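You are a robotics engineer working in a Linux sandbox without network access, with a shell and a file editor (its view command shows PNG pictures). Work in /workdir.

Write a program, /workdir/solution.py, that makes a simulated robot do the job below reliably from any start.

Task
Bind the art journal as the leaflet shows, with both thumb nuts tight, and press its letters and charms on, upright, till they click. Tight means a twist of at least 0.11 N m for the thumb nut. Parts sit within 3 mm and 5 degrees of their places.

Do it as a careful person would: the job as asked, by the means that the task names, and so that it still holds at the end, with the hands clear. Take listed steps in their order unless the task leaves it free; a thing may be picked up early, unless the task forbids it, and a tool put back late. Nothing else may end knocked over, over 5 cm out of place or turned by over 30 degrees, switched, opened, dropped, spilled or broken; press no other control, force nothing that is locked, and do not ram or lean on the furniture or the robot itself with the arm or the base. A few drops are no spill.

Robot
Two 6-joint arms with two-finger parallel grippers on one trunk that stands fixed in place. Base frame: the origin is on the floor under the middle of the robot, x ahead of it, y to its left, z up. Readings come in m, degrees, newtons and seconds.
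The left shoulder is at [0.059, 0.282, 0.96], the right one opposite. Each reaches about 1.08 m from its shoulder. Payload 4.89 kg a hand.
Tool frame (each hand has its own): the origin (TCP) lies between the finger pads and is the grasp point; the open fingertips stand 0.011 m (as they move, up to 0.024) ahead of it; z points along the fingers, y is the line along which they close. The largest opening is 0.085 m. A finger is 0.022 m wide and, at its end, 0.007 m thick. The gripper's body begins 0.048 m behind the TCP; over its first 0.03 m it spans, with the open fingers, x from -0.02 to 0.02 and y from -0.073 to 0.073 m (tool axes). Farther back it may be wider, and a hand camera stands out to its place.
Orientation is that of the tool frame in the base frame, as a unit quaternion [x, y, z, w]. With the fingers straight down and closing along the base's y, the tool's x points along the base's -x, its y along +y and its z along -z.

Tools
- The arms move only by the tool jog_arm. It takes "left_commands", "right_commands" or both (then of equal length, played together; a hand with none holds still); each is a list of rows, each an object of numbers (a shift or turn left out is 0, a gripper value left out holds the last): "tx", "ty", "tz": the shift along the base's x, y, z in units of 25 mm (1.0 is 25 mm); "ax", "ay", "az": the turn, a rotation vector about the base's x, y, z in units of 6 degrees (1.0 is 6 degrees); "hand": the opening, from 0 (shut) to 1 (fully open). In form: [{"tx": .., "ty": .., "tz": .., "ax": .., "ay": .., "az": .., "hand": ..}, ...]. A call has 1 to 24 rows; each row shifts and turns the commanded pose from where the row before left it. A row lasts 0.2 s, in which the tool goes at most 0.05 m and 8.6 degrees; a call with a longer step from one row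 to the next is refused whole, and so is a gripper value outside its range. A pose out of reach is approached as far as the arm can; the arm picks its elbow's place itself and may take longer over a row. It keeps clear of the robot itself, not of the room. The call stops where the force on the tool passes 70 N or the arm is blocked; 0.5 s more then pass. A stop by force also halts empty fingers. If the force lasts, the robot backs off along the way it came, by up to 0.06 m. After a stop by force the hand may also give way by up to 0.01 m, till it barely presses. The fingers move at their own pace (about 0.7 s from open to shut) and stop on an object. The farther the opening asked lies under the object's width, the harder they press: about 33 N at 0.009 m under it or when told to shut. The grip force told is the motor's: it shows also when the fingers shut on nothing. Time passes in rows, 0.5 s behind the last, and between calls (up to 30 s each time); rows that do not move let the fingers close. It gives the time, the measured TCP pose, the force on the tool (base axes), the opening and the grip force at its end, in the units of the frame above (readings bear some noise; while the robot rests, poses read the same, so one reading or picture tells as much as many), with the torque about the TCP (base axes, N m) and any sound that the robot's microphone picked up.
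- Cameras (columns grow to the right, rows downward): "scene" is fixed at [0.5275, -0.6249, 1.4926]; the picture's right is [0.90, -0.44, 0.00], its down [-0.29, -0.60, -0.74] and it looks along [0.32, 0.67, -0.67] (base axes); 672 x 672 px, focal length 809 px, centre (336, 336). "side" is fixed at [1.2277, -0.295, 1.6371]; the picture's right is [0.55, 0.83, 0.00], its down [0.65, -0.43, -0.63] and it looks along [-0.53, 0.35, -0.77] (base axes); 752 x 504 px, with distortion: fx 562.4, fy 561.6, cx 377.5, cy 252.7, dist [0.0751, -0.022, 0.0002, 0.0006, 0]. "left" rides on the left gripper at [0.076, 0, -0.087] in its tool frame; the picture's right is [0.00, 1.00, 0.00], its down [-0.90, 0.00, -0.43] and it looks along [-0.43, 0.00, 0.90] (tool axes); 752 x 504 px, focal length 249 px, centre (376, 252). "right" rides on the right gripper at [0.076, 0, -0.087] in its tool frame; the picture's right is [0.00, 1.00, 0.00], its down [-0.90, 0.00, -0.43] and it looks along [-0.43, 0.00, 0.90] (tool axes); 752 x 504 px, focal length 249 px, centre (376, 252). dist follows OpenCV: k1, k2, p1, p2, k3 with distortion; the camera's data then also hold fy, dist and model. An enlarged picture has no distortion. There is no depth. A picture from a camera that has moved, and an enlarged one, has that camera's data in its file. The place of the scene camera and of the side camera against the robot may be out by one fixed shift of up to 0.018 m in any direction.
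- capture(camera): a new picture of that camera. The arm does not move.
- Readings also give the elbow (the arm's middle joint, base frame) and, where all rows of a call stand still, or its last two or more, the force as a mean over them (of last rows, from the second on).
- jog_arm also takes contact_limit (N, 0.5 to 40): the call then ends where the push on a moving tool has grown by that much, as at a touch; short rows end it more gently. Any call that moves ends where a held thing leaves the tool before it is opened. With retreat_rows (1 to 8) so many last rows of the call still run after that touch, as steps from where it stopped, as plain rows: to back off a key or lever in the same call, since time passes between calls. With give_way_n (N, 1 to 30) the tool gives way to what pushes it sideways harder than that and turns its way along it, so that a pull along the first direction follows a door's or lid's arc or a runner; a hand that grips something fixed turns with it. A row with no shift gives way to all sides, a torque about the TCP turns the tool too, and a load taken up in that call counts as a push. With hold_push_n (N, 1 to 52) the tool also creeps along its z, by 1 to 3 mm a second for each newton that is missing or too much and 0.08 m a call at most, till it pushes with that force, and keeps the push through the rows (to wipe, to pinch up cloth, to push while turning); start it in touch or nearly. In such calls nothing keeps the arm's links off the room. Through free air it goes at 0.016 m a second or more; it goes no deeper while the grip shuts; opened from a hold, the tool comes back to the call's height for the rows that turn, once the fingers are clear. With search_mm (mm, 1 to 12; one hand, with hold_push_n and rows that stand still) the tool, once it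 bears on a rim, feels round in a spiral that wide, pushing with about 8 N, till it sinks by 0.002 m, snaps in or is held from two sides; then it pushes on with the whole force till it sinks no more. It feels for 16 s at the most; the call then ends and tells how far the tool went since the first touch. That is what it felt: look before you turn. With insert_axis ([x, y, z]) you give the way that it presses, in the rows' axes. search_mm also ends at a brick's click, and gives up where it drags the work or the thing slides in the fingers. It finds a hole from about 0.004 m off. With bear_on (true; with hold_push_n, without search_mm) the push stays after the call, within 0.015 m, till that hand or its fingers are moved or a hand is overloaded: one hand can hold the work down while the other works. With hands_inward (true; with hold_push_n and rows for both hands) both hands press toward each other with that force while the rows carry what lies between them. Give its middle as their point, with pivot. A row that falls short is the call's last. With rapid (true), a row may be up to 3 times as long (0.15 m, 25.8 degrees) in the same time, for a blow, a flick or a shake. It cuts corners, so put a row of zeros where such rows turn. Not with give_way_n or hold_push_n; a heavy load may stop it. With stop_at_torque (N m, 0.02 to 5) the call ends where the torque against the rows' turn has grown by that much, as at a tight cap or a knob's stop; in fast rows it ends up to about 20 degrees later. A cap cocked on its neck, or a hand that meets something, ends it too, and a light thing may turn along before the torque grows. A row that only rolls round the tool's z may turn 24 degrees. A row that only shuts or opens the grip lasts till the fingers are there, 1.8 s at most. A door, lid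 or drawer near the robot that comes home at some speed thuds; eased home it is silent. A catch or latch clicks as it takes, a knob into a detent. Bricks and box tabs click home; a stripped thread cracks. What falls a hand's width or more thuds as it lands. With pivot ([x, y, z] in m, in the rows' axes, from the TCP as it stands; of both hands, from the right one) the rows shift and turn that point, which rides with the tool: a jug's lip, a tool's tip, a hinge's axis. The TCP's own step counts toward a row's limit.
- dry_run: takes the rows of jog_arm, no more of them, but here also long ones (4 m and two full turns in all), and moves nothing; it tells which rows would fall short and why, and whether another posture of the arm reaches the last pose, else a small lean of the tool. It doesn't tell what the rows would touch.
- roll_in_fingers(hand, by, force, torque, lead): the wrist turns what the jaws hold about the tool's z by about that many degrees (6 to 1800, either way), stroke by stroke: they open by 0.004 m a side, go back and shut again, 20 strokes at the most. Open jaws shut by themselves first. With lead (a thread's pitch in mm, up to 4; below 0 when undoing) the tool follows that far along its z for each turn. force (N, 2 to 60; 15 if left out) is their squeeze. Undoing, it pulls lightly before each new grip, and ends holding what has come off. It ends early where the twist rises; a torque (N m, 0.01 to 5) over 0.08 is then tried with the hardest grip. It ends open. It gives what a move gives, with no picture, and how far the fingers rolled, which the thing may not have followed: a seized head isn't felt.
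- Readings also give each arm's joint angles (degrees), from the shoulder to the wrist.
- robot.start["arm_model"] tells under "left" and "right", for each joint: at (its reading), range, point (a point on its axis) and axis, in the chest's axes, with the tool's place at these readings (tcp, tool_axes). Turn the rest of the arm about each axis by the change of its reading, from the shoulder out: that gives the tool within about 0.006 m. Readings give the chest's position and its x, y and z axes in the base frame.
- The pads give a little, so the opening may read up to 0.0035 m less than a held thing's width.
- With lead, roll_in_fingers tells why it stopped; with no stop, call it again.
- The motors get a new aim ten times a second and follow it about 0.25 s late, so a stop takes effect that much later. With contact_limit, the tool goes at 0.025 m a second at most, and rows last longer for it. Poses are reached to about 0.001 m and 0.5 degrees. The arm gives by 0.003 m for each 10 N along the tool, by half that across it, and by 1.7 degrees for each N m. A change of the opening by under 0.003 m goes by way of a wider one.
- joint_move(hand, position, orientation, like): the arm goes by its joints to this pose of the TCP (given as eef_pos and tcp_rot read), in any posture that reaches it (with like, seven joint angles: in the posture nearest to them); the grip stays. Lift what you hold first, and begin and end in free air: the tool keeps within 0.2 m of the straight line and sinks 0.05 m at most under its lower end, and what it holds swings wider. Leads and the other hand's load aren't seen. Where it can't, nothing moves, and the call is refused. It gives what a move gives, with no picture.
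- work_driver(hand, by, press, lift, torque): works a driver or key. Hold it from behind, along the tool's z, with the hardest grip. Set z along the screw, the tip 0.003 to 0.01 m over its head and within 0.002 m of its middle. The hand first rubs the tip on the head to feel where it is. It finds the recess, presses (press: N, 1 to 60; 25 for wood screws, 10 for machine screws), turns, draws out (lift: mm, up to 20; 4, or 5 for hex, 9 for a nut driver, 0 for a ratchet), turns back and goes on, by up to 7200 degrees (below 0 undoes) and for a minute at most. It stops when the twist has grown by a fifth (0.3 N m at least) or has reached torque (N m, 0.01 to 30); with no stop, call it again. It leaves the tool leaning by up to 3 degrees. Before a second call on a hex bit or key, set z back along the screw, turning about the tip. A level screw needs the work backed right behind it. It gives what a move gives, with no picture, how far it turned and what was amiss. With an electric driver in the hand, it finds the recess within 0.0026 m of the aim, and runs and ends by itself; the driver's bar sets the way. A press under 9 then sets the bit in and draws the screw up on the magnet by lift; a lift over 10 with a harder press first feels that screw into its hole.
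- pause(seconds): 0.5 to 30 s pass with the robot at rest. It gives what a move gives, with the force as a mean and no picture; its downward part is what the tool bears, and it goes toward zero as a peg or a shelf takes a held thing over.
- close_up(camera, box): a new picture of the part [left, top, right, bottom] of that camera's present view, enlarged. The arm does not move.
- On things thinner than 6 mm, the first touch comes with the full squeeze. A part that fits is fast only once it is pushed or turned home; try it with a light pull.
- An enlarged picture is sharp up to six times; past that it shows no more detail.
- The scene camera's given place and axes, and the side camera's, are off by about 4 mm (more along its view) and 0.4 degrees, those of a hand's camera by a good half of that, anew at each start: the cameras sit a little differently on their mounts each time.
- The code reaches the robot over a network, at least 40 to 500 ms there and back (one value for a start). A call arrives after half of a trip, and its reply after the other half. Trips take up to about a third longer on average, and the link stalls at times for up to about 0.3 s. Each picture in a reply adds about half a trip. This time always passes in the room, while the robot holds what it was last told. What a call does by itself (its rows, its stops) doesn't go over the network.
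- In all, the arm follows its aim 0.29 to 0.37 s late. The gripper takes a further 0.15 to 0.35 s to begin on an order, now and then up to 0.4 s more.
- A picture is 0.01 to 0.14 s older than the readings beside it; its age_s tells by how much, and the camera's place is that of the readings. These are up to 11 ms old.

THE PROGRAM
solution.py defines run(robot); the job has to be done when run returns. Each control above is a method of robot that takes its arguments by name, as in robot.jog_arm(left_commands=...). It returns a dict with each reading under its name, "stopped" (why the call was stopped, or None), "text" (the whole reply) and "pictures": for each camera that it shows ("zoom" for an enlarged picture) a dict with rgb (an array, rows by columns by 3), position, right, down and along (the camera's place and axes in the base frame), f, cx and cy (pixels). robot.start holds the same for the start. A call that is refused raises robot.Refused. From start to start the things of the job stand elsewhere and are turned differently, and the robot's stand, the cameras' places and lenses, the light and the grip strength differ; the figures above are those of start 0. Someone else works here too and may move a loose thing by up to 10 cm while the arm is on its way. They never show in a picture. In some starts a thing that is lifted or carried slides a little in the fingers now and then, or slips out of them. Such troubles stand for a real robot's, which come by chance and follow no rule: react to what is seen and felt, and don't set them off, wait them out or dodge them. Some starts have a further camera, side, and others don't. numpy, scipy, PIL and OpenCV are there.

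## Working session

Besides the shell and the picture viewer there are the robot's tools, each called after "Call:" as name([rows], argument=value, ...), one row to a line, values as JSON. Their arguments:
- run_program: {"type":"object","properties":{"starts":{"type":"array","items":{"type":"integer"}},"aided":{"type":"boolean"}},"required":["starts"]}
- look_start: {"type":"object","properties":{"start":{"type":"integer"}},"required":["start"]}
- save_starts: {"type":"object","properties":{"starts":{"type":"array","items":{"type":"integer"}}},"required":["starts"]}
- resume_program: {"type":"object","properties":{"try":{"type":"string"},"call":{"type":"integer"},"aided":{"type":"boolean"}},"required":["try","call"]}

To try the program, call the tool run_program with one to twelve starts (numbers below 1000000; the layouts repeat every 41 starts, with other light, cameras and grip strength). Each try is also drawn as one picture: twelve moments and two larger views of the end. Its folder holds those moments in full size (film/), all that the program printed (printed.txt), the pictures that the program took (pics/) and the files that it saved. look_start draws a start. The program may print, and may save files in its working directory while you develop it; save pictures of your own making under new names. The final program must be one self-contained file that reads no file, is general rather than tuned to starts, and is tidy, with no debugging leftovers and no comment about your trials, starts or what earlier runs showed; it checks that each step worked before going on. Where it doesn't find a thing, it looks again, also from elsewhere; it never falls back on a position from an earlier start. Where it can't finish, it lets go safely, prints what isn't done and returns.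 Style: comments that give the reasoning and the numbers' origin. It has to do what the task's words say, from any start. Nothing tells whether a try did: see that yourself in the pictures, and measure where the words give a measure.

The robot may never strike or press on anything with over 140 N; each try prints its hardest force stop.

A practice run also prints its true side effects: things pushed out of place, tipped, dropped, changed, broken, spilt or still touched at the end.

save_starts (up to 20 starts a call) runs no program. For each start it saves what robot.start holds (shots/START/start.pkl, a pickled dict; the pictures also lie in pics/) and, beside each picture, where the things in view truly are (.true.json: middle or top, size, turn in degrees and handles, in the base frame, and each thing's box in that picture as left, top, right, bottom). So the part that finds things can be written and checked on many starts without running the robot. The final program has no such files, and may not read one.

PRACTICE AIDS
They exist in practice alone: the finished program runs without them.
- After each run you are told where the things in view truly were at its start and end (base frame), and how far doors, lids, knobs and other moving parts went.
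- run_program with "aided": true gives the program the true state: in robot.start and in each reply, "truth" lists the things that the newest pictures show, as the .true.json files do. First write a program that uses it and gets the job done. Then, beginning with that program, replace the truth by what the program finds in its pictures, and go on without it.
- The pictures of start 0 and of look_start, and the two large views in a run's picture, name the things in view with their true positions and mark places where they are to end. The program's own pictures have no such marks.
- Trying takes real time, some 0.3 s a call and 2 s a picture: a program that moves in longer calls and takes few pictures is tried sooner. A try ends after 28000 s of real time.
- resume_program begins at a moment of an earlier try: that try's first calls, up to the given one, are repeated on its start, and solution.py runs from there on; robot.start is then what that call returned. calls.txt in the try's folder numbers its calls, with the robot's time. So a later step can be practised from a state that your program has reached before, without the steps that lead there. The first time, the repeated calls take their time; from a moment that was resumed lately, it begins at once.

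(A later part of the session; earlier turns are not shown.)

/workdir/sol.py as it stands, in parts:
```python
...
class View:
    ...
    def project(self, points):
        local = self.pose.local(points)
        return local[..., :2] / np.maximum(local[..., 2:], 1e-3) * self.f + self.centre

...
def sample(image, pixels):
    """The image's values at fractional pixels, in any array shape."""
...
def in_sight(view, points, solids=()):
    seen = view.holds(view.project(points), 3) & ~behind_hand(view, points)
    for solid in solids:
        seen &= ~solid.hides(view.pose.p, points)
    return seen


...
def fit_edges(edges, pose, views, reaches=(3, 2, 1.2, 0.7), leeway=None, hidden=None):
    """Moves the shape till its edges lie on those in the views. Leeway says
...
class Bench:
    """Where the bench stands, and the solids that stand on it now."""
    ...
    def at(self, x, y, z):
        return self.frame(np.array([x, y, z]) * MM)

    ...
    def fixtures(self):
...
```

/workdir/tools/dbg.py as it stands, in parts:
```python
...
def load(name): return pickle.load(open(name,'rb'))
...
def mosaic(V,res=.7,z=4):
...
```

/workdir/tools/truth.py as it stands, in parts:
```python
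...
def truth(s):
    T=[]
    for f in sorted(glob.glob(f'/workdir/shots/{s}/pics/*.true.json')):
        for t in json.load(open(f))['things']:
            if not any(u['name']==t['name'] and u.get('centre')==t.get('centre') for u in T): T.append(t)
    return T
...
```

```bash
cd /workdir; cat src/50_motion.py src/60_pages.py; cat tools/dbg.py tools/truth.py tools/build.py
```

```text
# ======================================================================
# Getting about
# ======================================================================

def path_between(arm, a, b, spacing=0.012):
    """The poses that Arm.move passes from a to b."""
    (lean0, yaw0), (lean1, yaw1) = arm.unwound(a), arm.unwound(b)
    swing = math.hypot(math.radians(yaw1 - yaw0), np.linalg.norm(lean1 - lean0))
    count = math.ceil((np.linalg.norm(b.p - a.p) + 0.1 * swing) / spacing) + 1
    return [Pose(a.p + part * (b.p - a.p),
                 cv2.Rodrigues(lean0 + part * (lean1 - lean0))[0] @ hand_axes(yaw0 + part * (yaw1 - yaw0)))
            for part in np.linspace(0, 1, count + 1)]


def route(arm, bench, goal, spheres, without=None):
    """Waypoints to the goal: straight if that is clear, else over the top."""
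    start, solids = arm.pose, bench.solids(without)
    ends = clearance(spheres, [start, goal], solids)
    wanted = min(0.015, ends.min() - 0.5 * MM)
    best = (-np.inf, None)
    for height in (None, 0.11, 0.14, 0.17, 0.21, 0.26):
        for back in (0, 0.03, 0.08) if height else (0,):
            ways = [[goal]]
            if height:
                over = [pose.shifted(EZ * max(0, bench.frame.p[2] + height - pose.p[2]) - back * bench.frame.R[:, 0])
                        for pose in (start, goal)]
                ways = [[over[0], goal], [over[1], goal], over + [goal]]
            for way in ways:
                poses = [p for a, b in zip([start] + way, way) for p in path_between(arm, a, b)]
                if min(arm.slack(pose) for pose in poses[2:] + [goal]) < 0.002:
                    continue
                # The margin grows with the distance from either end.
                away = np.min([[np.linalg.norm(p.p - end.p) for p in poses] for end in (start, goal)], axis=0)
                spare = (clearance(spheres, poses, solids) - np.minimum(0.015, wanted + 0.15 * away)).min()
                if spare >= 0:
                    return way
                best = max(best, (spare, way), key=lambda choice: choice[0])
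    if best[0] + wanted < -1 * MM:
        raise Trouble(f"the {arm.name} arm finds no clear way")
    return best[1]


def travel(arm, bench, goal, opening=None, load=None, without=None, rest=1):
    """Goes to the pose by a clear way; load is what the hand holds, as
    spheres in the tool frame."""
    openings = {round(o / MM) for o in (arm.opening, opening) if o is not None}
    spheres = np.vstack([hand_spheres(o) for o in openings] + ([] if load is None else [load]))
    return arm.move(*route(arm, bench, goal, spheres, without), opening=opening, rest=rest)


def park(arm, bench):
    travel(arm, bench, Pose([0.48, 0.45 * arm.side, bench.frame.p[2] + 0.27], DOWN), rest=0)


def vantage(arm, bench, points, eye, yaws=range(-120, 121, 15)):
    """A tool pose from which the camera, at the eye or as near to it as the
    arm can get, sees the points past the open fingers."""
    solids, spheres = bench.solids(), hand_spheres(85)
    _, yaw_now = arm.unwound(arm.pose)
    home = unit((arm.shoulder - eye) * (1, 1, 0))
    options = []
    for retreat, yaw, pitch in itertools.product(np.arange(0, 0.26, 0.025), yaws, range(-25, 51, 5)):
        axes = hand_axes(yaw, pitch)
        tool = Pose(eye + home * retreat - axes @ CAMERA.p, axes)
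        x, y, z = (tool @ CAMERA).local(points).T
        # The picture reaches 45 degrees up and 56 aside; the fingers come in
        # 7 degrees under its middle.
        up, aside = np.degrees(np.arctan2(-y, z)), np.degrees(np.arctan2(np.abs(x), z))
        excess = max(0, up.max() - 43) + max(0, -7 - up.min()) + max(0, aside.max() - 53)
        options.append((5 * excess + 500 * retreat + 0.2 * abs(yaw - yaw_now) + 0.4 * abs(yaw)
                        + 0.4 * abs(pitch - 5) + 0.5 * aside.max(), tool))
    for _, tool in sorted(options, key=lambda option: option[0]):
        if arm.slack(tool) > 0.012 and clearance(spheres, [tool], solids)[0] > 0.02:
            return tool
    raise Trouble(f"the {arm.name} camera has no place to look from")


def view_from(arm, bench, points, eye, **options):
    """Takes a picture of the points from near the eye."""
    travel(arm, bench, vantage(arm, bench, points, eye, **options), opening=FULL_OPENING)
    return arm.look(points)


def find_bench(crew):
    """Finds the jig, calibrates the left camera there and measures the jig.
    Gives the bench and the pictures of it."""
    arm, other = crew.left, crew.right
    height = max(other.pose.p[2], 1.1)
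    other.move(Pose([0.48, -0.45, height], DOWN))
    for x, y, pitch in ((0.6, 0.08, 25), (0.6, 0.25, 30), (0.6, -0.05, 30), (0.7, 0.1, 15), (0.48, 0.1, 25)):
        arm.move(Pose([x, y, 1.13], hand_axes(0, pitch)), opening=FULL_OPENING, rest=1)
        frame = spot_jig(arm.look(ball(arm.pose([0.03, 0, 0.3]), 0.19)))
        if frame is None:
            continue
        bench = Bench(frame)
        views = calibration_views(arm, bench)
        if calibrate(arm, views):
            fit = fit_jig(frame, views)
            if fit.support > 0.4:
                return Bench(fit.pose), views
    raise Trouble("the jig was not found")


def calibration_views(arm, bench):
    """Pictures of the leaflet's print and the jig. The turns between them
    show the mount's sideways error, the tilts its error along the view."""
    target, views = bench.at(70, 0, 45), []
    for yaw, pitch, distance in ((0, 10, 0.32), (-65, 5, 0.3), (-30, 45, 0.3), (-10, 20, 0.24), (45, 15, 0.3), (-15, -10, 0.3)):
        for extra in range(0, 40, 4):
            axes = hand_axes(yaw * arm.side, pitch + extra)
            eye = target - distance * axes @ unit([-0.45, 0, 0.89]) - extra * 1.5 * MM * bench.frame.R[:, 0]
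            tool = Pose(eye - axes @ CAMERA.p, axes)
            if arm.slack(tool) > 0.015 and clearance(hand_spheres(85), [tool], bench.solids())[0] > 0.025:
                travel(arm, bench, tool, opening=FULL_OPENING)
                views.append(arm.look(ball(target, 0.48 * distance)))
                break
    return views
# ======================================================================
# Pages and the front cover
# ======================================================================
# A sheet's frame lies in the middle of its face, with the bench's axes once
# it is bound. In the rack it stands on its spine and faces the jig.

def holed(edges, points, z=0.0, face=EZ):
    for point in points:
        edges.rim(ellipse(6.5, 6.5, 16) + point, z, face)
    return edges


class Sheet:
    def __init__(self, name, colour, thickness, edges, overlap, gripped):
        self.name, self.colour, self.thickness = name, colour, thickness
        self.edges = holed(edges.prism(rectangle(*PAGE_SIZE), -thickness, 0, 3, creases=False), POSTS)
        # How far the fingers reach onto it, and how thick it is there.
        self.overlap, self.gripped = overlap, gripped
        self.slot = None

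    def spheres(self, in_tool):
        grid = [(x, y, 0) for x in np.linspace(-70, 70, 15) for y in np.linspace(-49, 49, 11)]
        return np.c_[in_tool(np.array(grid) * MM), np.full(len(grid), 6 * MM)]


def page(name, colour):
    # The fingers reach well onto the 4 mm picture panel that each page bears.
    return Sheet(f"{name} page", colour, 2, Edges().prism(rectangle(124, 78) + (0, -7), 0, 4, 4, creases=False), 27, 6)


def front_cover():
    # Its black outline hardly shows, but its white paper does. The fingers
    # stay short of the letters' studs.
    return Sheet("front cover", (60, 58, 66), 4, Edges().rim(rectangle(142, 82) + (0, -9), 0, spacing=3), 16, 4)


def slot_pose(bench, slot):
    return Pose(bench.at(0, SLOTS[slot] - 0.7, 54), bench.frame.R @ turn(EX, -91))


def take_sheet(crew, bench, sheet):
    """The right hand grips the sheet by its near edge and lifts it out of the
    rack. Gives the sheet's pose in the tool frame."""
    arm = crew.right
    pose = slot_pose(bench, sheet.slot)
    # The hand comes in nearly level, high enough for its body to clear the
    # table's edge.
    axes = bench.frame.R @ hand_axes(0, 74)
    tip = pose(np.array([sheet.overlap - 75, -24, sheet.gripped / 2 - sheet.thickness]) * MM)
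    grasp = Pose(tip - axes[:, 2] * fingertip(sheet.gripped * MM), axes)
    travel(arm, bench, grasp.shifted(-0.045 * axes[:, 2]), opening=0.022, rest=2)
    if not arm.move(grasp, limit=6, step=0.01):
        raise Trouble("blocked")
    arm.grip(0)
    in_tool = arm.pose.inverse() @ pose
    bench.filled_slots.discard(sheet.slot)
    arm.move(arm.pose.shifted(0.03 * EZ), step=0.015)
    return in_tool


def align(arm, in_tool, target, about):
    """Brings the held thing to the target. The arm's aim turns in half
    degrees, so a second, straight move centres the point that matters."""
    arm.move(target @ in_tool.inverse(), step=0.02, rest=2)
    miss = target(about) - (arm.pose @ in_tool)(about)
    if np.abs(miss[:2]).max() > 0.55 * MM:
        arm.move(arm.pose.shifted(miss), rest=2)


def thread_sheet(crew, bench, sheet, in_tool, V):
    arm = crew.right
    spine = np.array([0, POSTS[0][1], 0]) * MM

    def level(height):
        return Pose(bench.at(0, 0, height), bench.frame.R)

    hover = level(POST_TIP + sheet.thickness + 8) @ in_tool.inverse()
    lifted = arm.pose.shifted(0.11 * EZ)
    turned = Pose([*hover.p[:2], lifted.p[2] - 0.03], hover.R)
    arm.move(lifted, rest=1); state(arm, 'lifted')
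    arm.move(turned, hover, rest=2)
    state(arm, 'hover')
    expected = arm.pose @ in_tool
    view = view_from(crew.left, bench, expected(np.c_[rectangle(175, 130), np.zeros(4)] * MM), bench.at(5, 35, 310))
    state(crew.left, 'look'); V.append((view, expected, arm.pose, arm.opening))
    fit = fit_edges(sheet.edges, expected, [view], (6, 4, 2.5, 1.5, 1, 0.7), (5, 5, 1, 1, 1, 4),
                    lambda view, points: behind_hand(view, points, arm.pose, arm.opening))
    log('fit', fit.pose.offset_from(expected) * ([1000] * 3 + [57.3] * 3), fit.support, fit.errors * 1000)
    in_tool = arm.pose.inverse() @ fit.pose
    align(arm, in_tool, level(POST_TIP + sheet.thickness + 4), spine)
    log('aligned', [bench.place_of((arm.pose @ in_tool)(np.r_[p, 0] * MM)) for p in POSTS])
    drops = np.arange(10, 60) * MM
    gaps = clearance(hand_spheres(14), [arm.pose.shifted(-drop * EZ) for drop in drops], bench.solids())
    drop = drops[max(0, np.argmax(np.r_[gaps, 0] < 3 * MM) - 1)]
    ok = arm.move(arm.pose.shifted(-drop * EZ), step=0.005, limit=5)
    state(arm, f'down {drop} {ok}')
    arm.grip(0.014)
    arm.move(arm.pose.shifted(-0.045 * arm.pose.R[:, 2]), step=0.012)
    state(arm, 'out')
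    bench.stack_top += sheet.thickness
    V.append((crew.left.look(level(50)(np.c_[rectangle(175, 130), np.zeros(4)] * MM)), level(bench.stack_top)))
import pickle,numpy as np,cv2,time,os
np.set_printoptions(suppress=True,linewidth=200,precision=2)
def log(*a):
    with open('log.txt','a') as f: print(*a,file=f)
def state(arm,tag=''):
    r=arm.crew.readings
    log(tag,'t',r['time_s'],'p',arm.pose.p*1000,'F',arm.reading('contact_force'),'T',arm.reading('wrist_torque'),'w',arm.opening,arm.reading('gripper_force'),(r['stopped'] or '')[:90],{k:v for k,v in r.items() if not k.startswith(('left','right','chest','time','text','stopped','pictures','truth'))})
def save(name,o): pickle.dump(o,open(name,'wb'))
def load(name): return pickle.load(open(name,'rb'))
def ortho(v,frame,xr,yr,res,grid=None):
    """picture as seen from above in frame: up=+x, left=+y; ranges in mm"""
    from sol import sample
    xs=np.arange(xr[1],xr[0],-res)-res/2; ys=np.arange(yr[1],yr[0],-res)-res/2
    P=np.stack([*np.meshgrid(xs,ys,indexing='ij'),np.zeros((len(xs),len(ys)))],-1)*1e-3
    px=v.project(frame(P)); im=sample(v.rgb,px)[...,::-1].copy(); im[~v.holds(px)]=0
    if grid:
        o=im.copy()
        for x in range(int(np.ceil(xr[0]/grid)*grid),int(xr[1]),grid):
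            r=int((xr[1]-x)/res); cv2.line(o,(0,r),(im.shape[1],r),(255,0,255),1)
        for y in range(int(np.ceil(yr[0]/grid)*grid),int(yr[1]),grid):
            c=int((yr[1]-y)/res); cv2.line(o,(c,0),(c,im.shape[0]),(255,0,255),1)
        im=cv2.addWeighted(im,.7,o,.3,0)
        for x in range(int(np.ceil(xr[0]/grid)*grid),int(xr[1]),grid): cv2.putText(im,str(x),(0,int((xr[1]-x)/res)+4),0,.4,(0,0,255),1)
        for y in range(int(np.ceil(yr[0]/grid)*grid),int(yr[1]),grid): cv2.putText(im,str(y),(int((yr[1]-y)/res)-10,12),0,.4,(0,0,255),1)
    return im
def tri(pairs,O=(0,0,0)):
    from sol import meeting_point
    p,m=meeting_point(np.array([v.pose.p for v,_ in pairs]),np.array([v.rays(px) for v,px in pairs]))
    return ((p-O)*1000).round(1).tolist(),round(m*1000,2)
def draw(v,edges,pose,im=None,col=(0,255,0),k=1):
    if im is None: im=cv2.resize(v.rgb[...,::-1],None,fx=k,fy=k,interpolation=cv2.INTER_CUBIC)
    p,_=edges.facing(pose.local(v.pose.p))
    for u in (v.project(pose(p))+.5)*k-.5:
        if abs(u).max()<5000: cv2.circle(im,tuple((u*16).astype(int).tolist()),12,col,-1,cv2.LINE_AA,4)
    return im
def slim(o):
    if isinstance(o,dict): return {k:slim(v) for k,v in o.items()}
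    if isinstance(o,(list,tuple)): return type(o)(slim(v) for v in o)
    if hasattr(o,'rgb'):
        import copy
        o=copy.copy(o); o.__dict__={k:v for k,v in o.__dict__.items() if k in ('rgb','f','centre','stated','pose','tool','opening')}
    return o
def save(name,o): pickle.dump(slim(o),open(name,'wb'))
def fit_shape(make,params,pose,views,reaches=(2,1.2,.8,.6),hidden=None,leeway=None):
    """dev: fits pose and shape parameters together; make(params)->Edges with constant point count"""
    from sol import fit_edges,in_sight,edge_evidence,MM
    params=np.array(params,float)
    for reach in reaches:
      for it in range(2):
        E0=make(params); A=[];b=[];w=[]
        dT=[(make(params+np.eye(len(params))[k]*.01).table[:,:3]-E0.table[:,:3])/.01 for k in range(len(params))]
        for v in views:
            eye=pose.local(v.pose.p); sight=eye-E0.table[:,:3]; sight/=np.linalg.norm(sight,axis=1)[:,None]
            a,c=((sight*E0.table[:,k:k+3]).sum(1) for k in (6,9))
            m=((a>0)!=(c>0))|((np.minimum(a,c)>.2)&(E0.table[:,12]>0))
            P=pose(E0.table[:,:3]); m&=in_sight(v,P)
            if hidden: m&=~hidden(v,P)
            if m.sum()<5: continue
            px,n,sc,off,pl=edge_evidence(v,P[m],E0.table[m,3:6]@pose.R.T,reach*MM)
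            way=np.c_[n,-((px-v.centre)/v.f*n).sum(1)]@v.pose.R.T@pose.R
            A.append(np.c_[way,np.cross(E0.table[m,:3],way),np.array([(d[m]*way).sum(1) for d in dT]).T]); b.append(off); w.append(pl)
        A,b,w=map(np.concatenate,(A,b,w)); x=np.zeros(A.shape[1])
        pri=np.r_[[1e-6]*3,[1e-8]*3,[1e-9]*len(params)]
        if leeway is not None: pri[:6]=1e-7/np.r_[np.array(leeway[:3])*MM,np.radians(leeway[3:])]**2
        for wd in (.7,.4,.25):
            W=w/(1+((b-A@x)/(wd*reach*MM))**2)**2
            x=np.linalg.solve(A.T@(A*W[:,None])+np.diag(pri),A.T@(W*b))
        pose=pose.nudged(x[:6]); params=params+x[6:]
    return pose,params,float(np.mean(w*(abs(b)<.4*MM)))
def mosaic(V,res=.7,z=4):
    from sol import Pose
    out=None; best=None
    for v in V['survey']:
        fr=V['frame'].shifted([0,0,z*1e-3]); im=ortho(v,fr,(-145,150),(-165,560),res)
        y=np.arange(560,-165,-res)[:im.shape[1]]; d=np.abs(y-fr.local(v.pose.p)[1]*1000)[None,:]+np.where(im.max(2)==0,1e4,0)
        if out is None: out,best=im,d
        else: out[d<best]=im[d<best]; best=np.minimum(best,d)
    return out
import json,glob,pickle,numpy as np
def truth(s):
    T=[]
    for f in sorted(glob.glob(f'/workdir/shots/{s}/pics/*.true.json')):
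        for t in json.load(open(f))['things']:
            if not any(u['name']==t['name'] and u.get('centre')==t.get('centre') for u in T): T.append(t)
    return T
def start(s): return pickle.load(open(f'/workdir/shots/{s}/start.pkl','rb'))
import sys,glob
src=[open(f).read().rstrip('\n') for f in sorted(glob.glob('/workdir/src/*.py'))]
text='\n\n\n'.join(src)+'\n'
open('/workdir/sol.py','w').write(text)
if len(sys.argv)>1:
    text="import sys; sys.path.insert(0,'/workdir'); sys.path.insert(0,'/workdir/tools')\nfrom sol import *\nfrom dbg import *\n"+open(sys.argv[1]).read()
open('/workdir/solution.py','w').write(text)
```

```bash
cd /workdir; cat exp/survey.py; cat exp/stack.py; cat exp/nut.py; ls view | tail -30; nproc; free -m
```

```text
import sol,time
def run(robot):
    t0=time.time()
    c=Crew(robot); L,R=c.left,c.right; V={'spot':[]}
    g=[t for t in robot.start['truth'] if t['name'].startswith('green')][0]
    K=np.array([g['centre'][0],g['centre'][1]+.157,.789])
    real=sol.spot_jig
    def spy(v):
        V['spot'].append(v); f=real(v)
        log('spot',None if f is None else ((f.p-K)*1000,f.yaw),spy.score if hasattr(spy,'score') else '')
        return Pose(K) if f is None or np.linalg.norm(f.p-K)>.04 else f
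    sol.spot_jig=spy
    bench,V['cal']=find_bench(c)
    log('bench',(bench.frame.p-K)*1000,bench.frame.yaw,len(V['cal']),L.mount.offset_from(CAMERA)*1000,c.readings['time_s'])
    V['frame']=bench.frame; V['K']=K; V['survey']=[]; V['close']=[]
    for x,y in ((-20,-100),(-120,20),(0,130),(-120,240),(0,350),(-120,460)):
        pts=np.array([bench.at(a,y+b,0) for a in (-145,140) for b in (-130,130)])
        V['survey'].append(view_from(L,bench,pts,bench.at(x,y,290),yaws=[-30,-15,0,15,30]))
    # close pairs of some small things, placed by the truth
    small=[t for t in robot.start['truth'] if t['name'] in ('thumb nut','letter tile')]
    small=list({tuple(t['centre']):t for t in small}.values())
    for t in small[::2]:
        p=np.array(t['centre'])
        V['close'].append((t,[view_from(L,bench,ball(p,.045),p+np.array(o)) for o in ([-.03,.06,.17],[-.09,-.05,.16])]))
    z=robot.close_up(camera='left',box=[276,100,476,300])['pictures']['zoom']; log(z['rgb'].shape)
    park(L,bench)
    V['rcal']=calibration_views(R,bench)
    log('right',len(V['rcal']),calibrate(R,V['rcal']),R.mount.offset_from(CAMERA)*1000)
    f=fit_jig(bench.frame,V['rcal']); log('jig by right',(f.pose.p-K)*1000,f.pose.yaw,f.support)
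    pts=np.array([bench.at(a,b,z) for a in (-80,80) for b in (-400,-140) for z in (20,110)])
    V['rack']=[view_from(R,bench,pts,bench.at(-200,y,280),yaws=[-30,-15,0,15,30]) for y in (-190,-340)]
    log('real',time.time()-t0,c.readings['time_s'],time.process_time())
    save('V.pkl',V)
import sol,time,dbg
sol.log,sol.state=log,state
def strip_edges(t):
    return holed(Edges().prism(rectangle(150,18),-t/2,t/2,3,creases=t>5),[(-40,0),(40,0)],t/2)
def lay(c,bench,pose,t,V):
    L=c.left; E=strip_edges(t)
    v=view_from(L,bench,pose(np.c_[rectangle(180,60),np.zeros(4)]*MM),pose.p+[-.04,0,.2])
    f=fit_edges(E,pose,[v],(3,2,1,.7),(5,5,.5,.5,.5,3)); pose=f.pose; log('strip',bench.place_of(pose.p),pose.yaw,f.support)
    G=Pose([0,0,-t/2*MM+fingertip(.018)+(-1.5*MM if 0 else .8*MM)],DOWN)
    g=pose@G
    travel(L,bench,g.shifted(EZ*.04),opening=.03,rest=2)
    log(L.move(g,limit=4,step=.01)); L.grip(0); state(L,'gripped')
    in_tool=L.pose.inverse()@pose
    L.move(L.pose.shifted(EZ*.11))
    lev=lambda h: Pose(bench.at(0,44,h),bench.frame.R)
    L.move(lev(POST_TIP+30)@in_tool.inverse(),lev(POST_TIP+t/2+6)@in_tool.inverse(),rest=2)
    ex=L.pose@in_tool
    v=L.look(ex(np.c_[rectangle(170,50),np.zeros(4)]*MM)); V.append((v,ex))
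    f=fit_edges(E,ex,[v],(3,2,1,.7),(5,1,2,2,3,1)); log('in hand',f.pose.offset_from(ex)*([1000]*3+[57.3]*3),f.support,f.count)
    in_tool=L.pose.inverse()@f.pose
    align(L,in_tool,lev(POST_TIP+t/2+3),np.zeros(3))
    log('aligned', [bench.place_of((L.pose @ in_tool)(np.r_[p,0, 0] * MM)) for p in (-40,40)])
    ok=L.move(L.pose.shifted(-EZ*(POST_TIP+6-bench.stack_top)*MM),step=.005,limit=6)
    state(L,'down'); log('bottom',bench.place_of((L.pose@in_tool).p)[2]-t/2,'tip',bench.place_of(L.pose([0,0,fingertip(L.opening)]))[2],'stack',bench.stack_top)
    L.grip(.028); L.move(L.pose.shifted(EZ*.07)); bench.stack_top+=t
def run(robot):
    c=Crew(robot); L,R=c.left,c.right; V=[]
    bench,cal=find_bench(c); save('/workdir/bench4.pkl',(bench.frame,L.mount))
    try:
        sheets=[page('pink',0),page('yellow',0),page('green',0),page('blue',0),page('purple',0),front_cover()]
        for k,(s,slot) in enumerate(zip(sheets,(2,4,0,5,3,1))):
            s.slot=slot; log('-----',s.name)
            travel(L,bench,Pose(bench.at(-40,230,220),DOWN),rest=0)
            it=take_sheet(c,bench,s); state(R,'taken')
            thread_sheet(c,bench,s,it,V)
            travel(R,bench,Pose(bench.at(-140,-270,150),hand_axes(0,74)),rest=0)
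            if k<5: lay(c,bench,Pose(bench.at(-84+42*k,325,10),turn(EZ,90 if 0 else -90)),4,V)
            else: lay(c,bench,Pose(bench.at(0,106,11.5)),7,V)
    finally: save('V.pkl',V)
import sol,time,dbg,truth
def run(robot):
    st=truth.start(4)
    for k in ('arm_model','chest position'): robot.start.setdefault(k,st[k])
    c=Crew(robot); L,R=c.left,c.right; V=[]
    bench=Bench(Pose([.708,.06,.789])); bench.stack_top=75; bench.filled_slots=set()
    cal=calibration_views(L,bench); log(calibrate(L,cal))
    cov=front_cover()
    vs=[view_from(L,bench,ball(bench.at(0,0,68),.09),bench.at(*e)) for e in ((-20,60,290),(-120,-60,260))]
    f=fit_edges(cov.edges,Pose(bench.at(0,0,67)),vs,(4,3,2,1,.7),(5,5,5,2,2,3)); C=f.pose; log('cover',bench.place_of(C.p),C.yaw,C.tilt,f.support)
    def txt(r): log('   TEXT',r['text'][:330].replace('\n',' '), {k:v for k,v in r.items() if not k.startswith(('left','right','chest','time','text','stopped','pictures'))})
    # nut
    NE=holed(Edges().prism(ellipse(19,19,32),-6,6,2,creases=False),[(0,0)],6)
    P=Pose([.771,.222,.795]); vs=[view_from(L,bench,ball(P.p,.04),P.p+o) for o in ([-.03,.06,.17],[-.09,-.05,.16])]; V.append(vs)
    f=fit_edges(NE,P,vs,(2,1,.7,.5),(3,3,1,1,1,.01)); P=f.pose; log('nut',P.p*1000,f.support)
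    g=Pose([*P.p[:2],.789+.002+fingertip(.019)],DOWN)
    travel(L,bench,g.shifted(EZ*.04),opening=.03,rest=2); L.move(g,limit=4,step=.01); L.grip(0); state(L,'nut gripped')
    it=L.pose.inverse()@P
    L.move(L.pose.shifted(EZ*.11)); lev=lambda h: Pose(bench.at(-40,44,h))
    L.move(lev(115)@it.inverse(),lev(96)@it.inverse(),rest=2)
    ex=L.pose@it; v=L.look(ball(ex.p,.03)); V.append((v,ex))
    f=fit_edges(NE,ex,[v],(3,2,1,.7),(3,2,1,1,3,.01)); log('in hand',f.pose.offset_from(ex)*([1000]*3+[57.3]*3),f.support)
    it=L.pose.inverse()@f.pose; it=Pose(it.p,DOWN)
    align(L,it,lev(93),np.zeros(3))
    L.move(L.pose.shifted(-EZ*.016),step=.003,limit=4); state(L,'touch'); log('bottom',bench.place_of((L.pose@it).p)-[0,0,6])
    for k in range(2):
        r=c.note(robot.jog_arm(left_commands=[{'az':-3}]*7,hold_push_n=3,stop_at_torque=.15)) if k==0 else None
        if r: state(L,'turned'); txt(r); log(L.unwound(L.pose))
    for k in range(4):
        r=c.note(robot.roll_in_fingers(hand='left',by=720,force=20,torque=.15,lead=1.0)); state(L,'roll'); txt(r); log(L.unwound(L.pose))
        V.append(L.look(ball(bench.at(-40,44,80),.03)))
    L.move(L.pose.shifted(EZ*.06))
    V.append([view_from(L,bench,ball(bench.at(-40,44,80),.04),bench.at(*e)) for e in ((-150,44,200),)])
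    # tile
    TE=Edges().prism(rectangle(22,20),-5,5,1.5)
    P=Pose([.635,-.037,.794],turn(EZ,10)); vs=[view_from(L,bench,ball(P.p,.04),P.p+o) for o in ([-.01,.0,.19],[-.09,-.06,.16])]; V.append(vs)
    f=fit_edges(TE,P,vs,(2,1,.7,.5),(3,3,1,1,1,5)); P=f.pose; log('tile',P.p*1000,P.yaw,f.support)
    g=Pose([*P.p[:2],.789+.002+fingertip(.022)],hand_axes(P.yaw-90))
    travel(L,bench,g.shifted(EZ*.04),opening=.032,rest=2); L.move(g,limit=4,step=.01); L.grip(0); state(L,'tile gripped')
    it=L.pose.inverse()@P
    L.move(L.pose.shifted(EZ*.1)); lev=lambda h: C@Pose(np.array([-50,-34,h+5])*MM)
    L.move(lev(35)@it.inverse(),lev(10)@it.inverse(),rest=2)
    ex=L.pose@it; v=L.look(ball(ex.p,.04)); V.append((v,ex))
    f=fit_edges(TE,ex,[v],(3,2,1,.7),(2,3,1,3,1,1)); log('in hand',f.pose.offset_from(ex)*([1000]*3+[57.3]*3),f.support)
    it=L.pose.inverse()@f.pose
    align(L,it,lev(7),np.zeros(3))
    L.move(L.pose.shifted(-EZ*.012),step=.003,limit=3); state(L,'touch'); log('bottom',C.local((L.pose@it).p)*1000-[0,0,5]); txt(c.readings)
    for F in (5,10,16,25):
        r=c.note(robot.jog_arm(left_commands=[{}]*5,hold_push_n=F)); state(L,'push %d'%F); txt(r); log('bottom',C.local((L.pose@it).p)*1000-[0,0,5])
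    L.grip(.032); L.move(L.pose.shifted(EZ*.06))
    V.append([view_from(L,bench,ball(bench.at(-40,0,75),.06),bench.at(*e)) for e in ((-170,-30,200),)])
    save('V.pkl',V)
a.png
b.png
leaf.png
scenes0.png
scenes12.png
scenes18.png
scenes6.png
2
               total        used        free      shared  buff/cache   available
Mem:            3987         353        3407          13         447        3633
Swap:              0           0           0
```

View /workdir/start0/pics/000_scene.png

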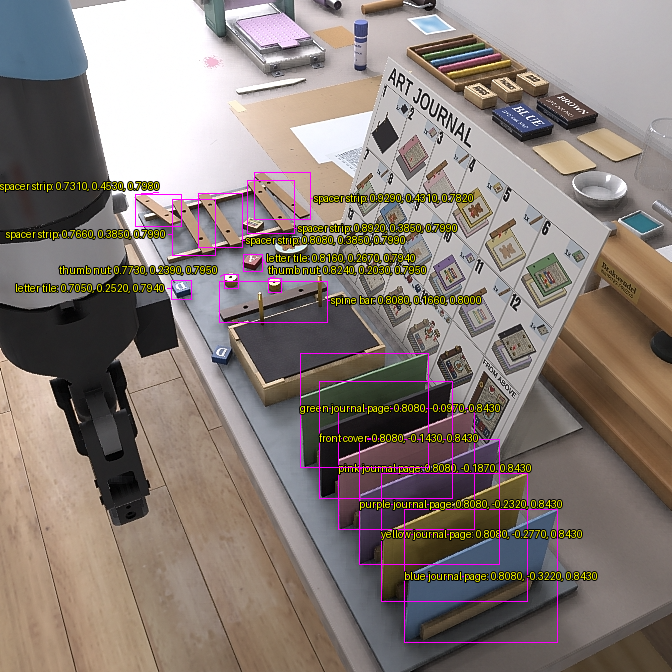

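```bash
cd /workdir; python3 tools/build.py; cat > /tmp/m.py <<'E'
import sys; sys.path[:0]=['/workdir','/workdir/tools']
from sol import *; from dbg import *
ims=[]
for s in map(int,sys.argv[1:]):
    V=load(f'/workdir/runs/014_start{s}/V.pkl')
    im=mosaic(V,.75); cv2.putText(im,str(s),(5,25),0,.8,(0,0,255),2); ims.append(im)
rows=[np.hstack(ims[i:i+2]) for i in range(0,len(ims),2)]
cv2.imwrite('/workdir/view/a.png',np.vstack(rows))
E
python3 /tmp/m.py 0 1 2 3 4 5
```

```text
(no output)
```

View /workdir/view/a.png

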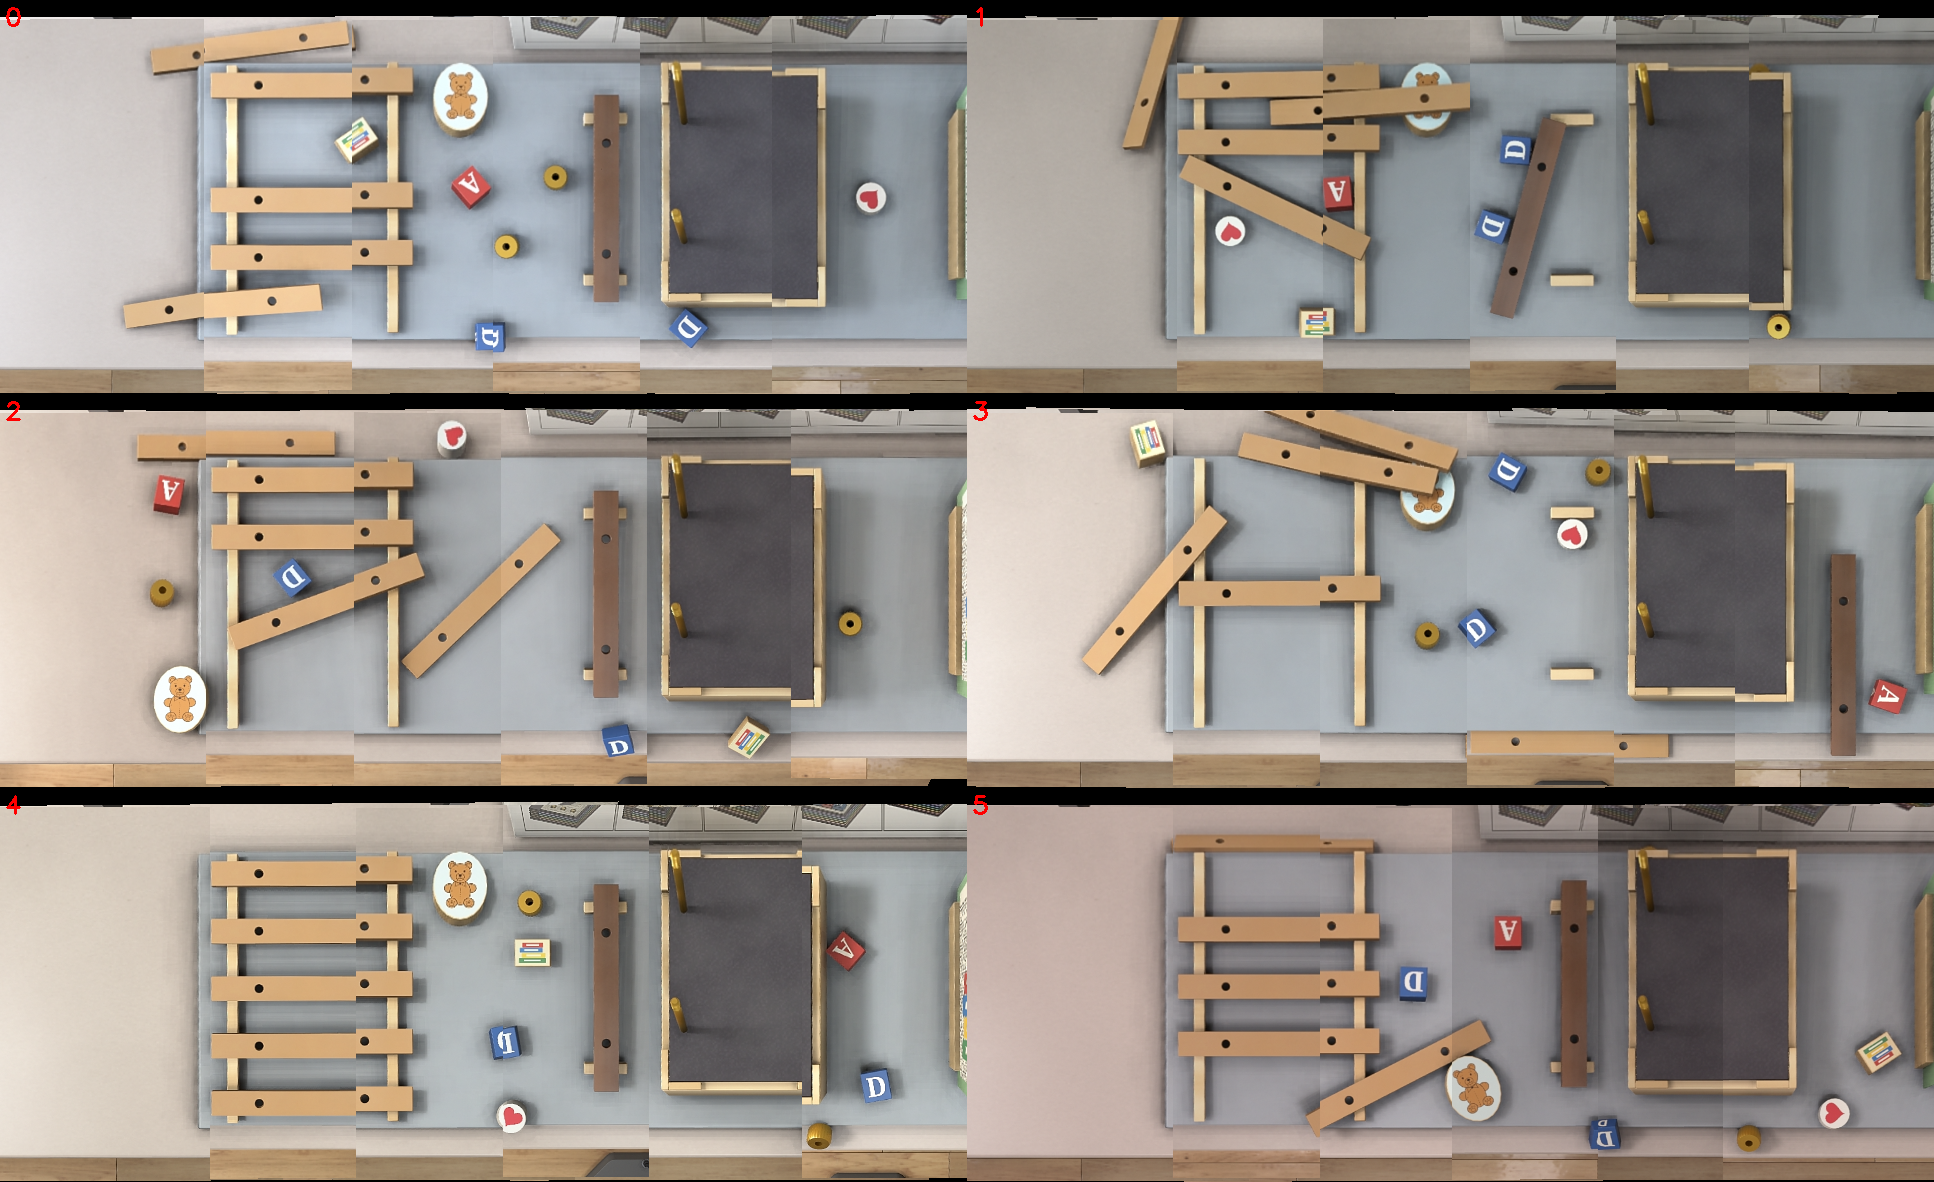

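```bash
cd /workdir; cat > /tmp/t.py <<'E'
import sys; sys.path[:0]=['/workdir','/workdir/tools']
from truth import *
np.set_printoptions(suppress=True,linewidth=200,precision=0)
T=truth(0); print(T[0]); print([t for t in T if t['name']=='spacer strip'][0])
for s in range(41):
    T=truth(s); g=[t for t in T if t['name'].startswith('green')][0]
    K=np.array([g['centre'][0],g['centre'][1]+.157,.789])
    o=f'{s} K{K[0]*1000:.0f},{K[1]*1000:.0f}'
    for n,c in (('spacer strip','S'),('spine bar','B'),('thumb nut','N'),('letter tile','T')):
        for t in T:
            if t['name']==n:
                p=(np.array(t['centre'])-K)*1000
                if c=='S' and abs(p[1]-325)<2 and abs(p[2]-10)<1: continue
                if c=='B' and abs(p[1]-106)<2 and abs(p[0])<2: continue
                o+=f" {c}({p[0]:.0f},{p[1]:.0f},{p[2]:.0f}"+(f",{t.get('turn_deg',t.get('yaw_deg',0)):.0f}" if c in 'SB' else '')+(f" t{t['tilt_deg']:.0f}" if t.get('tilt_deg',0)>3 else '')+")"
    print(o)
E
python3 /tmp/t.py
```

```text
{'name': 'pink journal page', 'centre': [0.808, -0.187, 0.843], 'size': [0.108, 0.15, 0.006], 'yaw': 90.0, 'tilt': 91, 'foot_top_z': [0.789, 0.897], 'box': [56, 254, 126, 359]}
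{'name': 'spacer strip', 'centre': [0.731, 0.453, 0.798], 'size': [0.018, 0.15, 0.004], 'yaw': -173.0, 'tilt': 12, 'foot_top_z': [0.78, 0.816], 'box': [430, 244, 506, 270]}
0 K808,60 S(-77,393,9,0) S(121,371,-7,0) N(-35,179,6) N(16,143,6) T(-103,192,5) T(8,207,5)
1 K758,10 S(67,257,11,0) S(-7,328,10,0) S(114,414,-2,0) B(-14,139,8,0) N(-95,-49,6) N(90,-35,6) T(-20,165,5) T(3,281,5)
2 K758,110 S(-5,199,2,0) S(-7,315,10,0) S(118,382,-7,0) N(-23,-78,6) N(4,438,-3) T(-111,96,2) T(80,433,-4)
3 K758,-40 S(93,282,9,0) S(1,419,4,0) S(-115,109,-7,0) S(120,265,5,0) B(-46,-97,3,0) N(-33,215,6) N(90,87,6) T(-26,177,5) T(-77,-130,5)
4 K708,60 N(-113,-54,2) N(63,162,6) T(-73,-97,5) T(27,-75,5)
5 K858,10 S(-67,237,8,0) S(111,330,-2,0) N(-113,-27,1) N(91,47,6) T(-111,81,2) T(40,154,5)
6 K758,60 S(-115,420,-7,0) S(70,274,9,0) S(128,324,-7,0) S(50,363,8,0) N(-77,143,6) N(-102,52,6) T(-80,215,5) T(14,163,5)
7 K708,-40 S(-40,361,8,0) S(43,348,8,0) N(-33,215,6) N(78,160,6) T(-77,150,5) T(-28,160,5)
8 K708,60 S(-35,176,2,0) S(78,376,9,0) N(-119,259,-3) N(69,143,6) T(-96,40,5) T(-56,215,5)
9 K808,60 S(-96,252,9,0) S(-27,379,10,0) S(93,235,8,0) S(50,346,7,0) S(117,388,-7,0) B(-45,99,10,0) N(-33,215,6) N(73,-110,6) T(-83,418,1) T(86,122,5)
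10 K708,-40 S(-68,349,8,0) S(23,343,7,0) S(70,223,12,0) S(-25,175,8,0) N(-117,-20,-3) N(-13,-87,6) T(121,316,-4) T(-28,160,5)
11 K758,110 S(50,373,9,0) S(120,316,-7,0) B(3,162,9,0) N(-44,69,6) N(79,170,6) T(-112,118,2) T(-23,-96,5)
12 K758,60 S(-110,268,-1,0) S(54,215,8,0) S(4,377,10,0) N(-113,370,0) N(90,-75,6) T(-111,97,2) T(-76,201,5)
13 K708,10 B(-27,109,9,0) N(-71,-71,6) N(120,378,-3) T(79,89,5) T(22,176,5)
14 K808,160 S(87,420,1,0) B(-43,142,3,0) N(121,317,-3) N(-93,365,6) T(-101,27,5) T(-108,118,4)
15 K858,60 S(-46,226,2,0) S(115,399,-2,0) S(104,282,5,0) S(21,176,7,0) B(-34,98,10,0) N(-93,12,6) N(-77,-117,6) T(-114,135,1) T(80,162,5)
16 K758,-40 S(-125,394,-7,0) B(-35,-97,3,0) N(-28,202,6) N(5,73,6) T(-96,287,5) T(-73,-124,5)
17 K758,60 B(-46,146,3,0) N(-50,472,-3) N(10,91,6) T(-80,215,5) T(3,205,5)
18 K908,10 S(-87,424,5,0) S(-39,232,2,0) S(5,375,9,0) S(126,298,-2,0) N(-26,70,6) N(-53,300,6) T(-116,225,1) T(7,191,5)
19 K858,10 S(-81,385,10,0) S(88,260,11,0) S(-48,87,7,0) S(116,323,2,0) B(17,-96,3,0) N(-33,215,6) N(-25,139,6) T(-109,129,3) T(34,-123,5)
20 K708,110 S(107,396,2,0) S(-71,386,10,0) S(-106,306,5,0) S(16,382,10,0) S(113,276,5,0) B(-37,117,12,0) N(-37,241,6) N(-74,-94,6) T(-80,215,5) T(79,100,5)
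21 K858,-40 S(-25,380,10,0) S(-80,153,2,0) S(55,428,-1,0) S(-22,233,8,0) B(18,-99,3,0) N(50,72,6) N(-23,106,6) T(117,292,-4) T(90,81,5)
22 K708,10 S(-74,271,10,0) S(64,238,8,0) S(123,352,-3,0) B(92,-45,3,0) N(-117,208,-3) N(31,-123,6) T(-86,369,5) T(-28,160,5)
23 K858,60 S(-43,383,10,0) S(-98,73,2,0) S(62,415,5,0) S(-49,217,10,0) N(39,140,6) N(78,160,6) T(-80,215,5) T(41,-76,5)
24 K858,-40 S(71,214,12,0) S(101,419,-2,0) S(96,309,2,0) N(-118,189,-3) N(-121,85,0) T(-80,215,5) T(-114,45,1)
25 K858,10 S(-98,268,10,0) S(57,376,9,0) S(108,419,-1,0) B(-32,119,3,0) N(-92,-3,6) N(-120,-94,0) T(-80,215,5) T(42,505,-4)
26 K858,10 S(-95,369,9,0) N(-116,162,-3) N(-2,142,6) T(-114,218,1) T(19,226,5)
27 K808,10 S(-28,423,5,0) S(116,269,6,0) S(36,261,10,0) B(-25,78,3,0) N(-1,176,6) N(-113,117,1) T(-41,121,5) T(-69,171,5)
28 K858,110 S(44,288,8,0) S(105,414,2,0) S(122,297,-1,0) N(-33,215,6) N(-50,317,6) T(-102,94,5) T(-113,156,2)
29 K758,160 S(-11,419,4,0) S(79,418,-3,0) S(20,168,12,0) B(-11,83,8,0) N(-9,-82,6) N(118,330,-3) T(-80,215,5) T(-86,-106,5)
30 K758,60 S(97,420,-2,0) S(60,222,2,0) B(4,85,8,0) N(118,306,-3) N(62,165,6) T(-80,215,5) T(-28,160,5)
31 K808,10 S(-26,135,2,0) B(48,154,9,0) N(-95,-5,6) N(-115,93,-3) T(-96,44,5) T(-92,136,5)
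32 K758,60 S(-42,176,2,0) S(89,224,12,0) B(-47,107,11,0) N(-42,437,-3) N(-91,-35,6) T(-17,210,5) T(12,156,5)
33 K758,160 S(39,193,11,0) S(36,372,9,0) B(-41,-94,3,0) N(54,76,6) N(-115,66,-3) T(-95,2,5) T(70,-80,5)
34 K858,110 S(66,421,-7,0) S(-83,360,8,0) S(83,249,9,0) B(26,74,3,0) N(-79,225,6) N(-76,-88,6) T(-109,2,3) T(-113,-80,1)
35 K708,110 S(-20,203,7,0) S(113,359,1,0) S(76,406,7,0) N(-112,132,0) N(-111,-16,0) T(-60,-82,5) T(-1,-119,5)
36 K758,110 S(-3,415,-2,0) S(25,208,12,0) N(-34,181,6) N(78,160,6) T(-115,327,1) T(-84,-102,5)
37 K758,160 S(101,241,8,0) S(-19,383,10,0) S(-75,287,8,0) N(-49,-79,6) N(-46,158,6) T(-100,-74,5) T(-6,-84,5)
38 K758,110 S(-83,404,7,0) B(16,160,3,0) N(-75,130,6) N(88,123,6) T(-108,-3,4) T(-49,186,5)
39 K808,10 S(18,291,8,0) S(-50,370,9,0) S(73,404,7,0) S(118,265,-1,0) B(-1,174,3,0) N(-47,98,6) N(-101,300,6) T(-111,-8,2) T(-18,-122,5)
40 K858,60 S(-87,254,9,0) S(58,417,5,0) S(112,299,-2,0) B(28,155,13,0) N(-21,-114,6) N(-103,91,6) T(1,325,5) T(88,-115,5)
```

```bash
cd /workdir
cat > /tmp/c.py <<'E'
import sys; sys.path[:0]=['/workdir','/workdir/tools']
from sol import *; from dbg import *; from truth import *
np.set_printoptions(precision=0)
for s in range(12):
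    V=load(f'/workdir/runs/014_start{s}/V.pkl'); b=Bench(V['frame'])
    P=np.array([b.at(x,y,0) for x in range(-100,100,6) for y in range(-400,400,6)])
    o=[]
    for v in V['survey'][::2]+V['cal'][:1]+[V['close'][0][1][0]]+V['rcal'][:1]+V['rack'][:1]:
        m=in_sight(v,P,b.fixtures()); c=sample(v.rgb,v.project(P[m])); o.append(np.median(c,0))
    print(s,*o, V['survey'][0].f, (V['survey'][2].rgb>=254).any(2).mean().round(2))
print([ (s,t['name'][:5],t['tilt']) for s in range(41) for t in truth(s) if t.get('tilt',0)>32 and 'page' not in t['name'] and 'cover' not in t['name']])
print(cv2.__version__)
E
python3 /tmp/c.py
```

```text
0 [135. 144. 152.] [161. 167. 168.] [170. 178. 175.] [142. 149. 156.] [152. 160. 170.] [147. 150. 152.] [110. 114. 118.] 471.8 0.01
1 [123. 130. 131.] [140. 146. 140.] [147. 150. 137.] [123. 130. 132.] [123. 128. 132.] [151. 145. 140.] [107. 103. 100.] 472.0 0.0
2 [152. 151. 150.] [169. 170. 156.] [167. 168. 157.] [148. 150. 147.] [151. 152. 153.] [135. 137. 133.] [114. 116. 117.] 445.2 0.0
3 [148. 152. 152.] [169. 173. 175.] [158. 161. 161.] [137. 141. 142.] [154. 157. 160.] [152. 149. 148.] [97. 92. 92.] 461.5 0.0
4 [162. 164. 164.] [158. 161. 149.] [158. 159. 139.] [142. 145. 145.] [124. 129. 130.] [154. 153. 151.] [111. 110. 110.] 442.0 0.0
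5 [129. 126. 128.] [133. 128. 125.] [142. 137. 131.] [132. 129. 131.] [121. 117. 119.] [138. 138. 143.] [92. 93. 96.] 538.3 0.0
6 [121. 127. 128.] [146. 154. 149.] [152. 158. 154.] [127. 133. 134.] [132. 140. 146.] [140. 140. 136.] [91. 90. 90.] 452.4 0.0
7 [130. 133. 139.] [131. 132. 125.] [141. 143. 128.] [115. 117. 121.] [133. 134. 140.] [136. 134. 136.] [85. 85. 88.] 468.3 0.0
8 [144. 147. 155.] [147. 149. 144.] [151. 152. 142.] [136. 138. 141.] [152. 155. 165.] [114. 115. 114.] [89. 91. 96.] 456.9 0.0
9 [152. 145. 145.] [182. 169. 164.] [168. 155. 152.] [172. 163. 164.] [181. 173. 175.] [160. 163. 173.] [93. 94. 96.] 481.0 0.02
10 [116. 116. 117.] [146. 146. 137.] [147. 141. 131.] [117. 115. 113.] [113. 114. 117.] [125. 122. 120.] [90. 90. 90.] 470.2 0.0
11 [149. 154. 155.] [153. 156. 150.] [151. 152. 138.] [127. 130. 131.] [142. 142. 142.] [121. 128. 132.] [79. 86. 91.] 446.8 0.0
[(1, 'space', 35), (4, 'thumb', 39), (5, 'space', 36), (5, 'thumb', 39), (5, 'lette', 42), (9, 'space', 48), (9, 'lette', 40), (10, 'space', 51), (11, 'spine', 90), (12, 'space', 42), (12, 'thumb', 90), (14, 'lette', 41), (15, 'space', 37), (16, 'space', 180), (18, 'lette', 90), (19, 'space', 39), (19, 'lette', 35), (24, 'thumb', 90), (24, 'lette', 33), (25, 'space', 53), (25, 'thumb', 90), (27, 'thumb', 41), (30, 'space', 36), (34, 'lette', 34), (34, 'lette', 35), (35, 'thumb', 90), (35, 'thumb', 90), (36, 'space', 40), (38, 'lette', 36), (39, 'lette', 38), (40, 'space', 35)]
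4.12.0
```

```bash
cd /workdir; cat > /tmp/c.py <<'E'
import sys; sys.path[:0]=['/workdir','/workdir/tools']
from sol import *; from dbg import *
V=load('/workdir/runs/016_start45/V.pkl'); W=load('/workdir/runs/014_start5/V.pkl')
vs=[x[0] for x in V]; print(len(vs))
ims=[cv2.resize(v.rgb[...,::-1],None,fx=.66,fy=.66,interpolation=cv2.INTER_AREA) for v in vs[0::3]+[vs[2]]+W['rack']]
cv2.imwrite('/workdir/view/a.png',np.vstack([np.hstack(ims[i:i+3]) for i in (0,3,6)]))
E
python3 /tmp/c.py
```

```text
18
```

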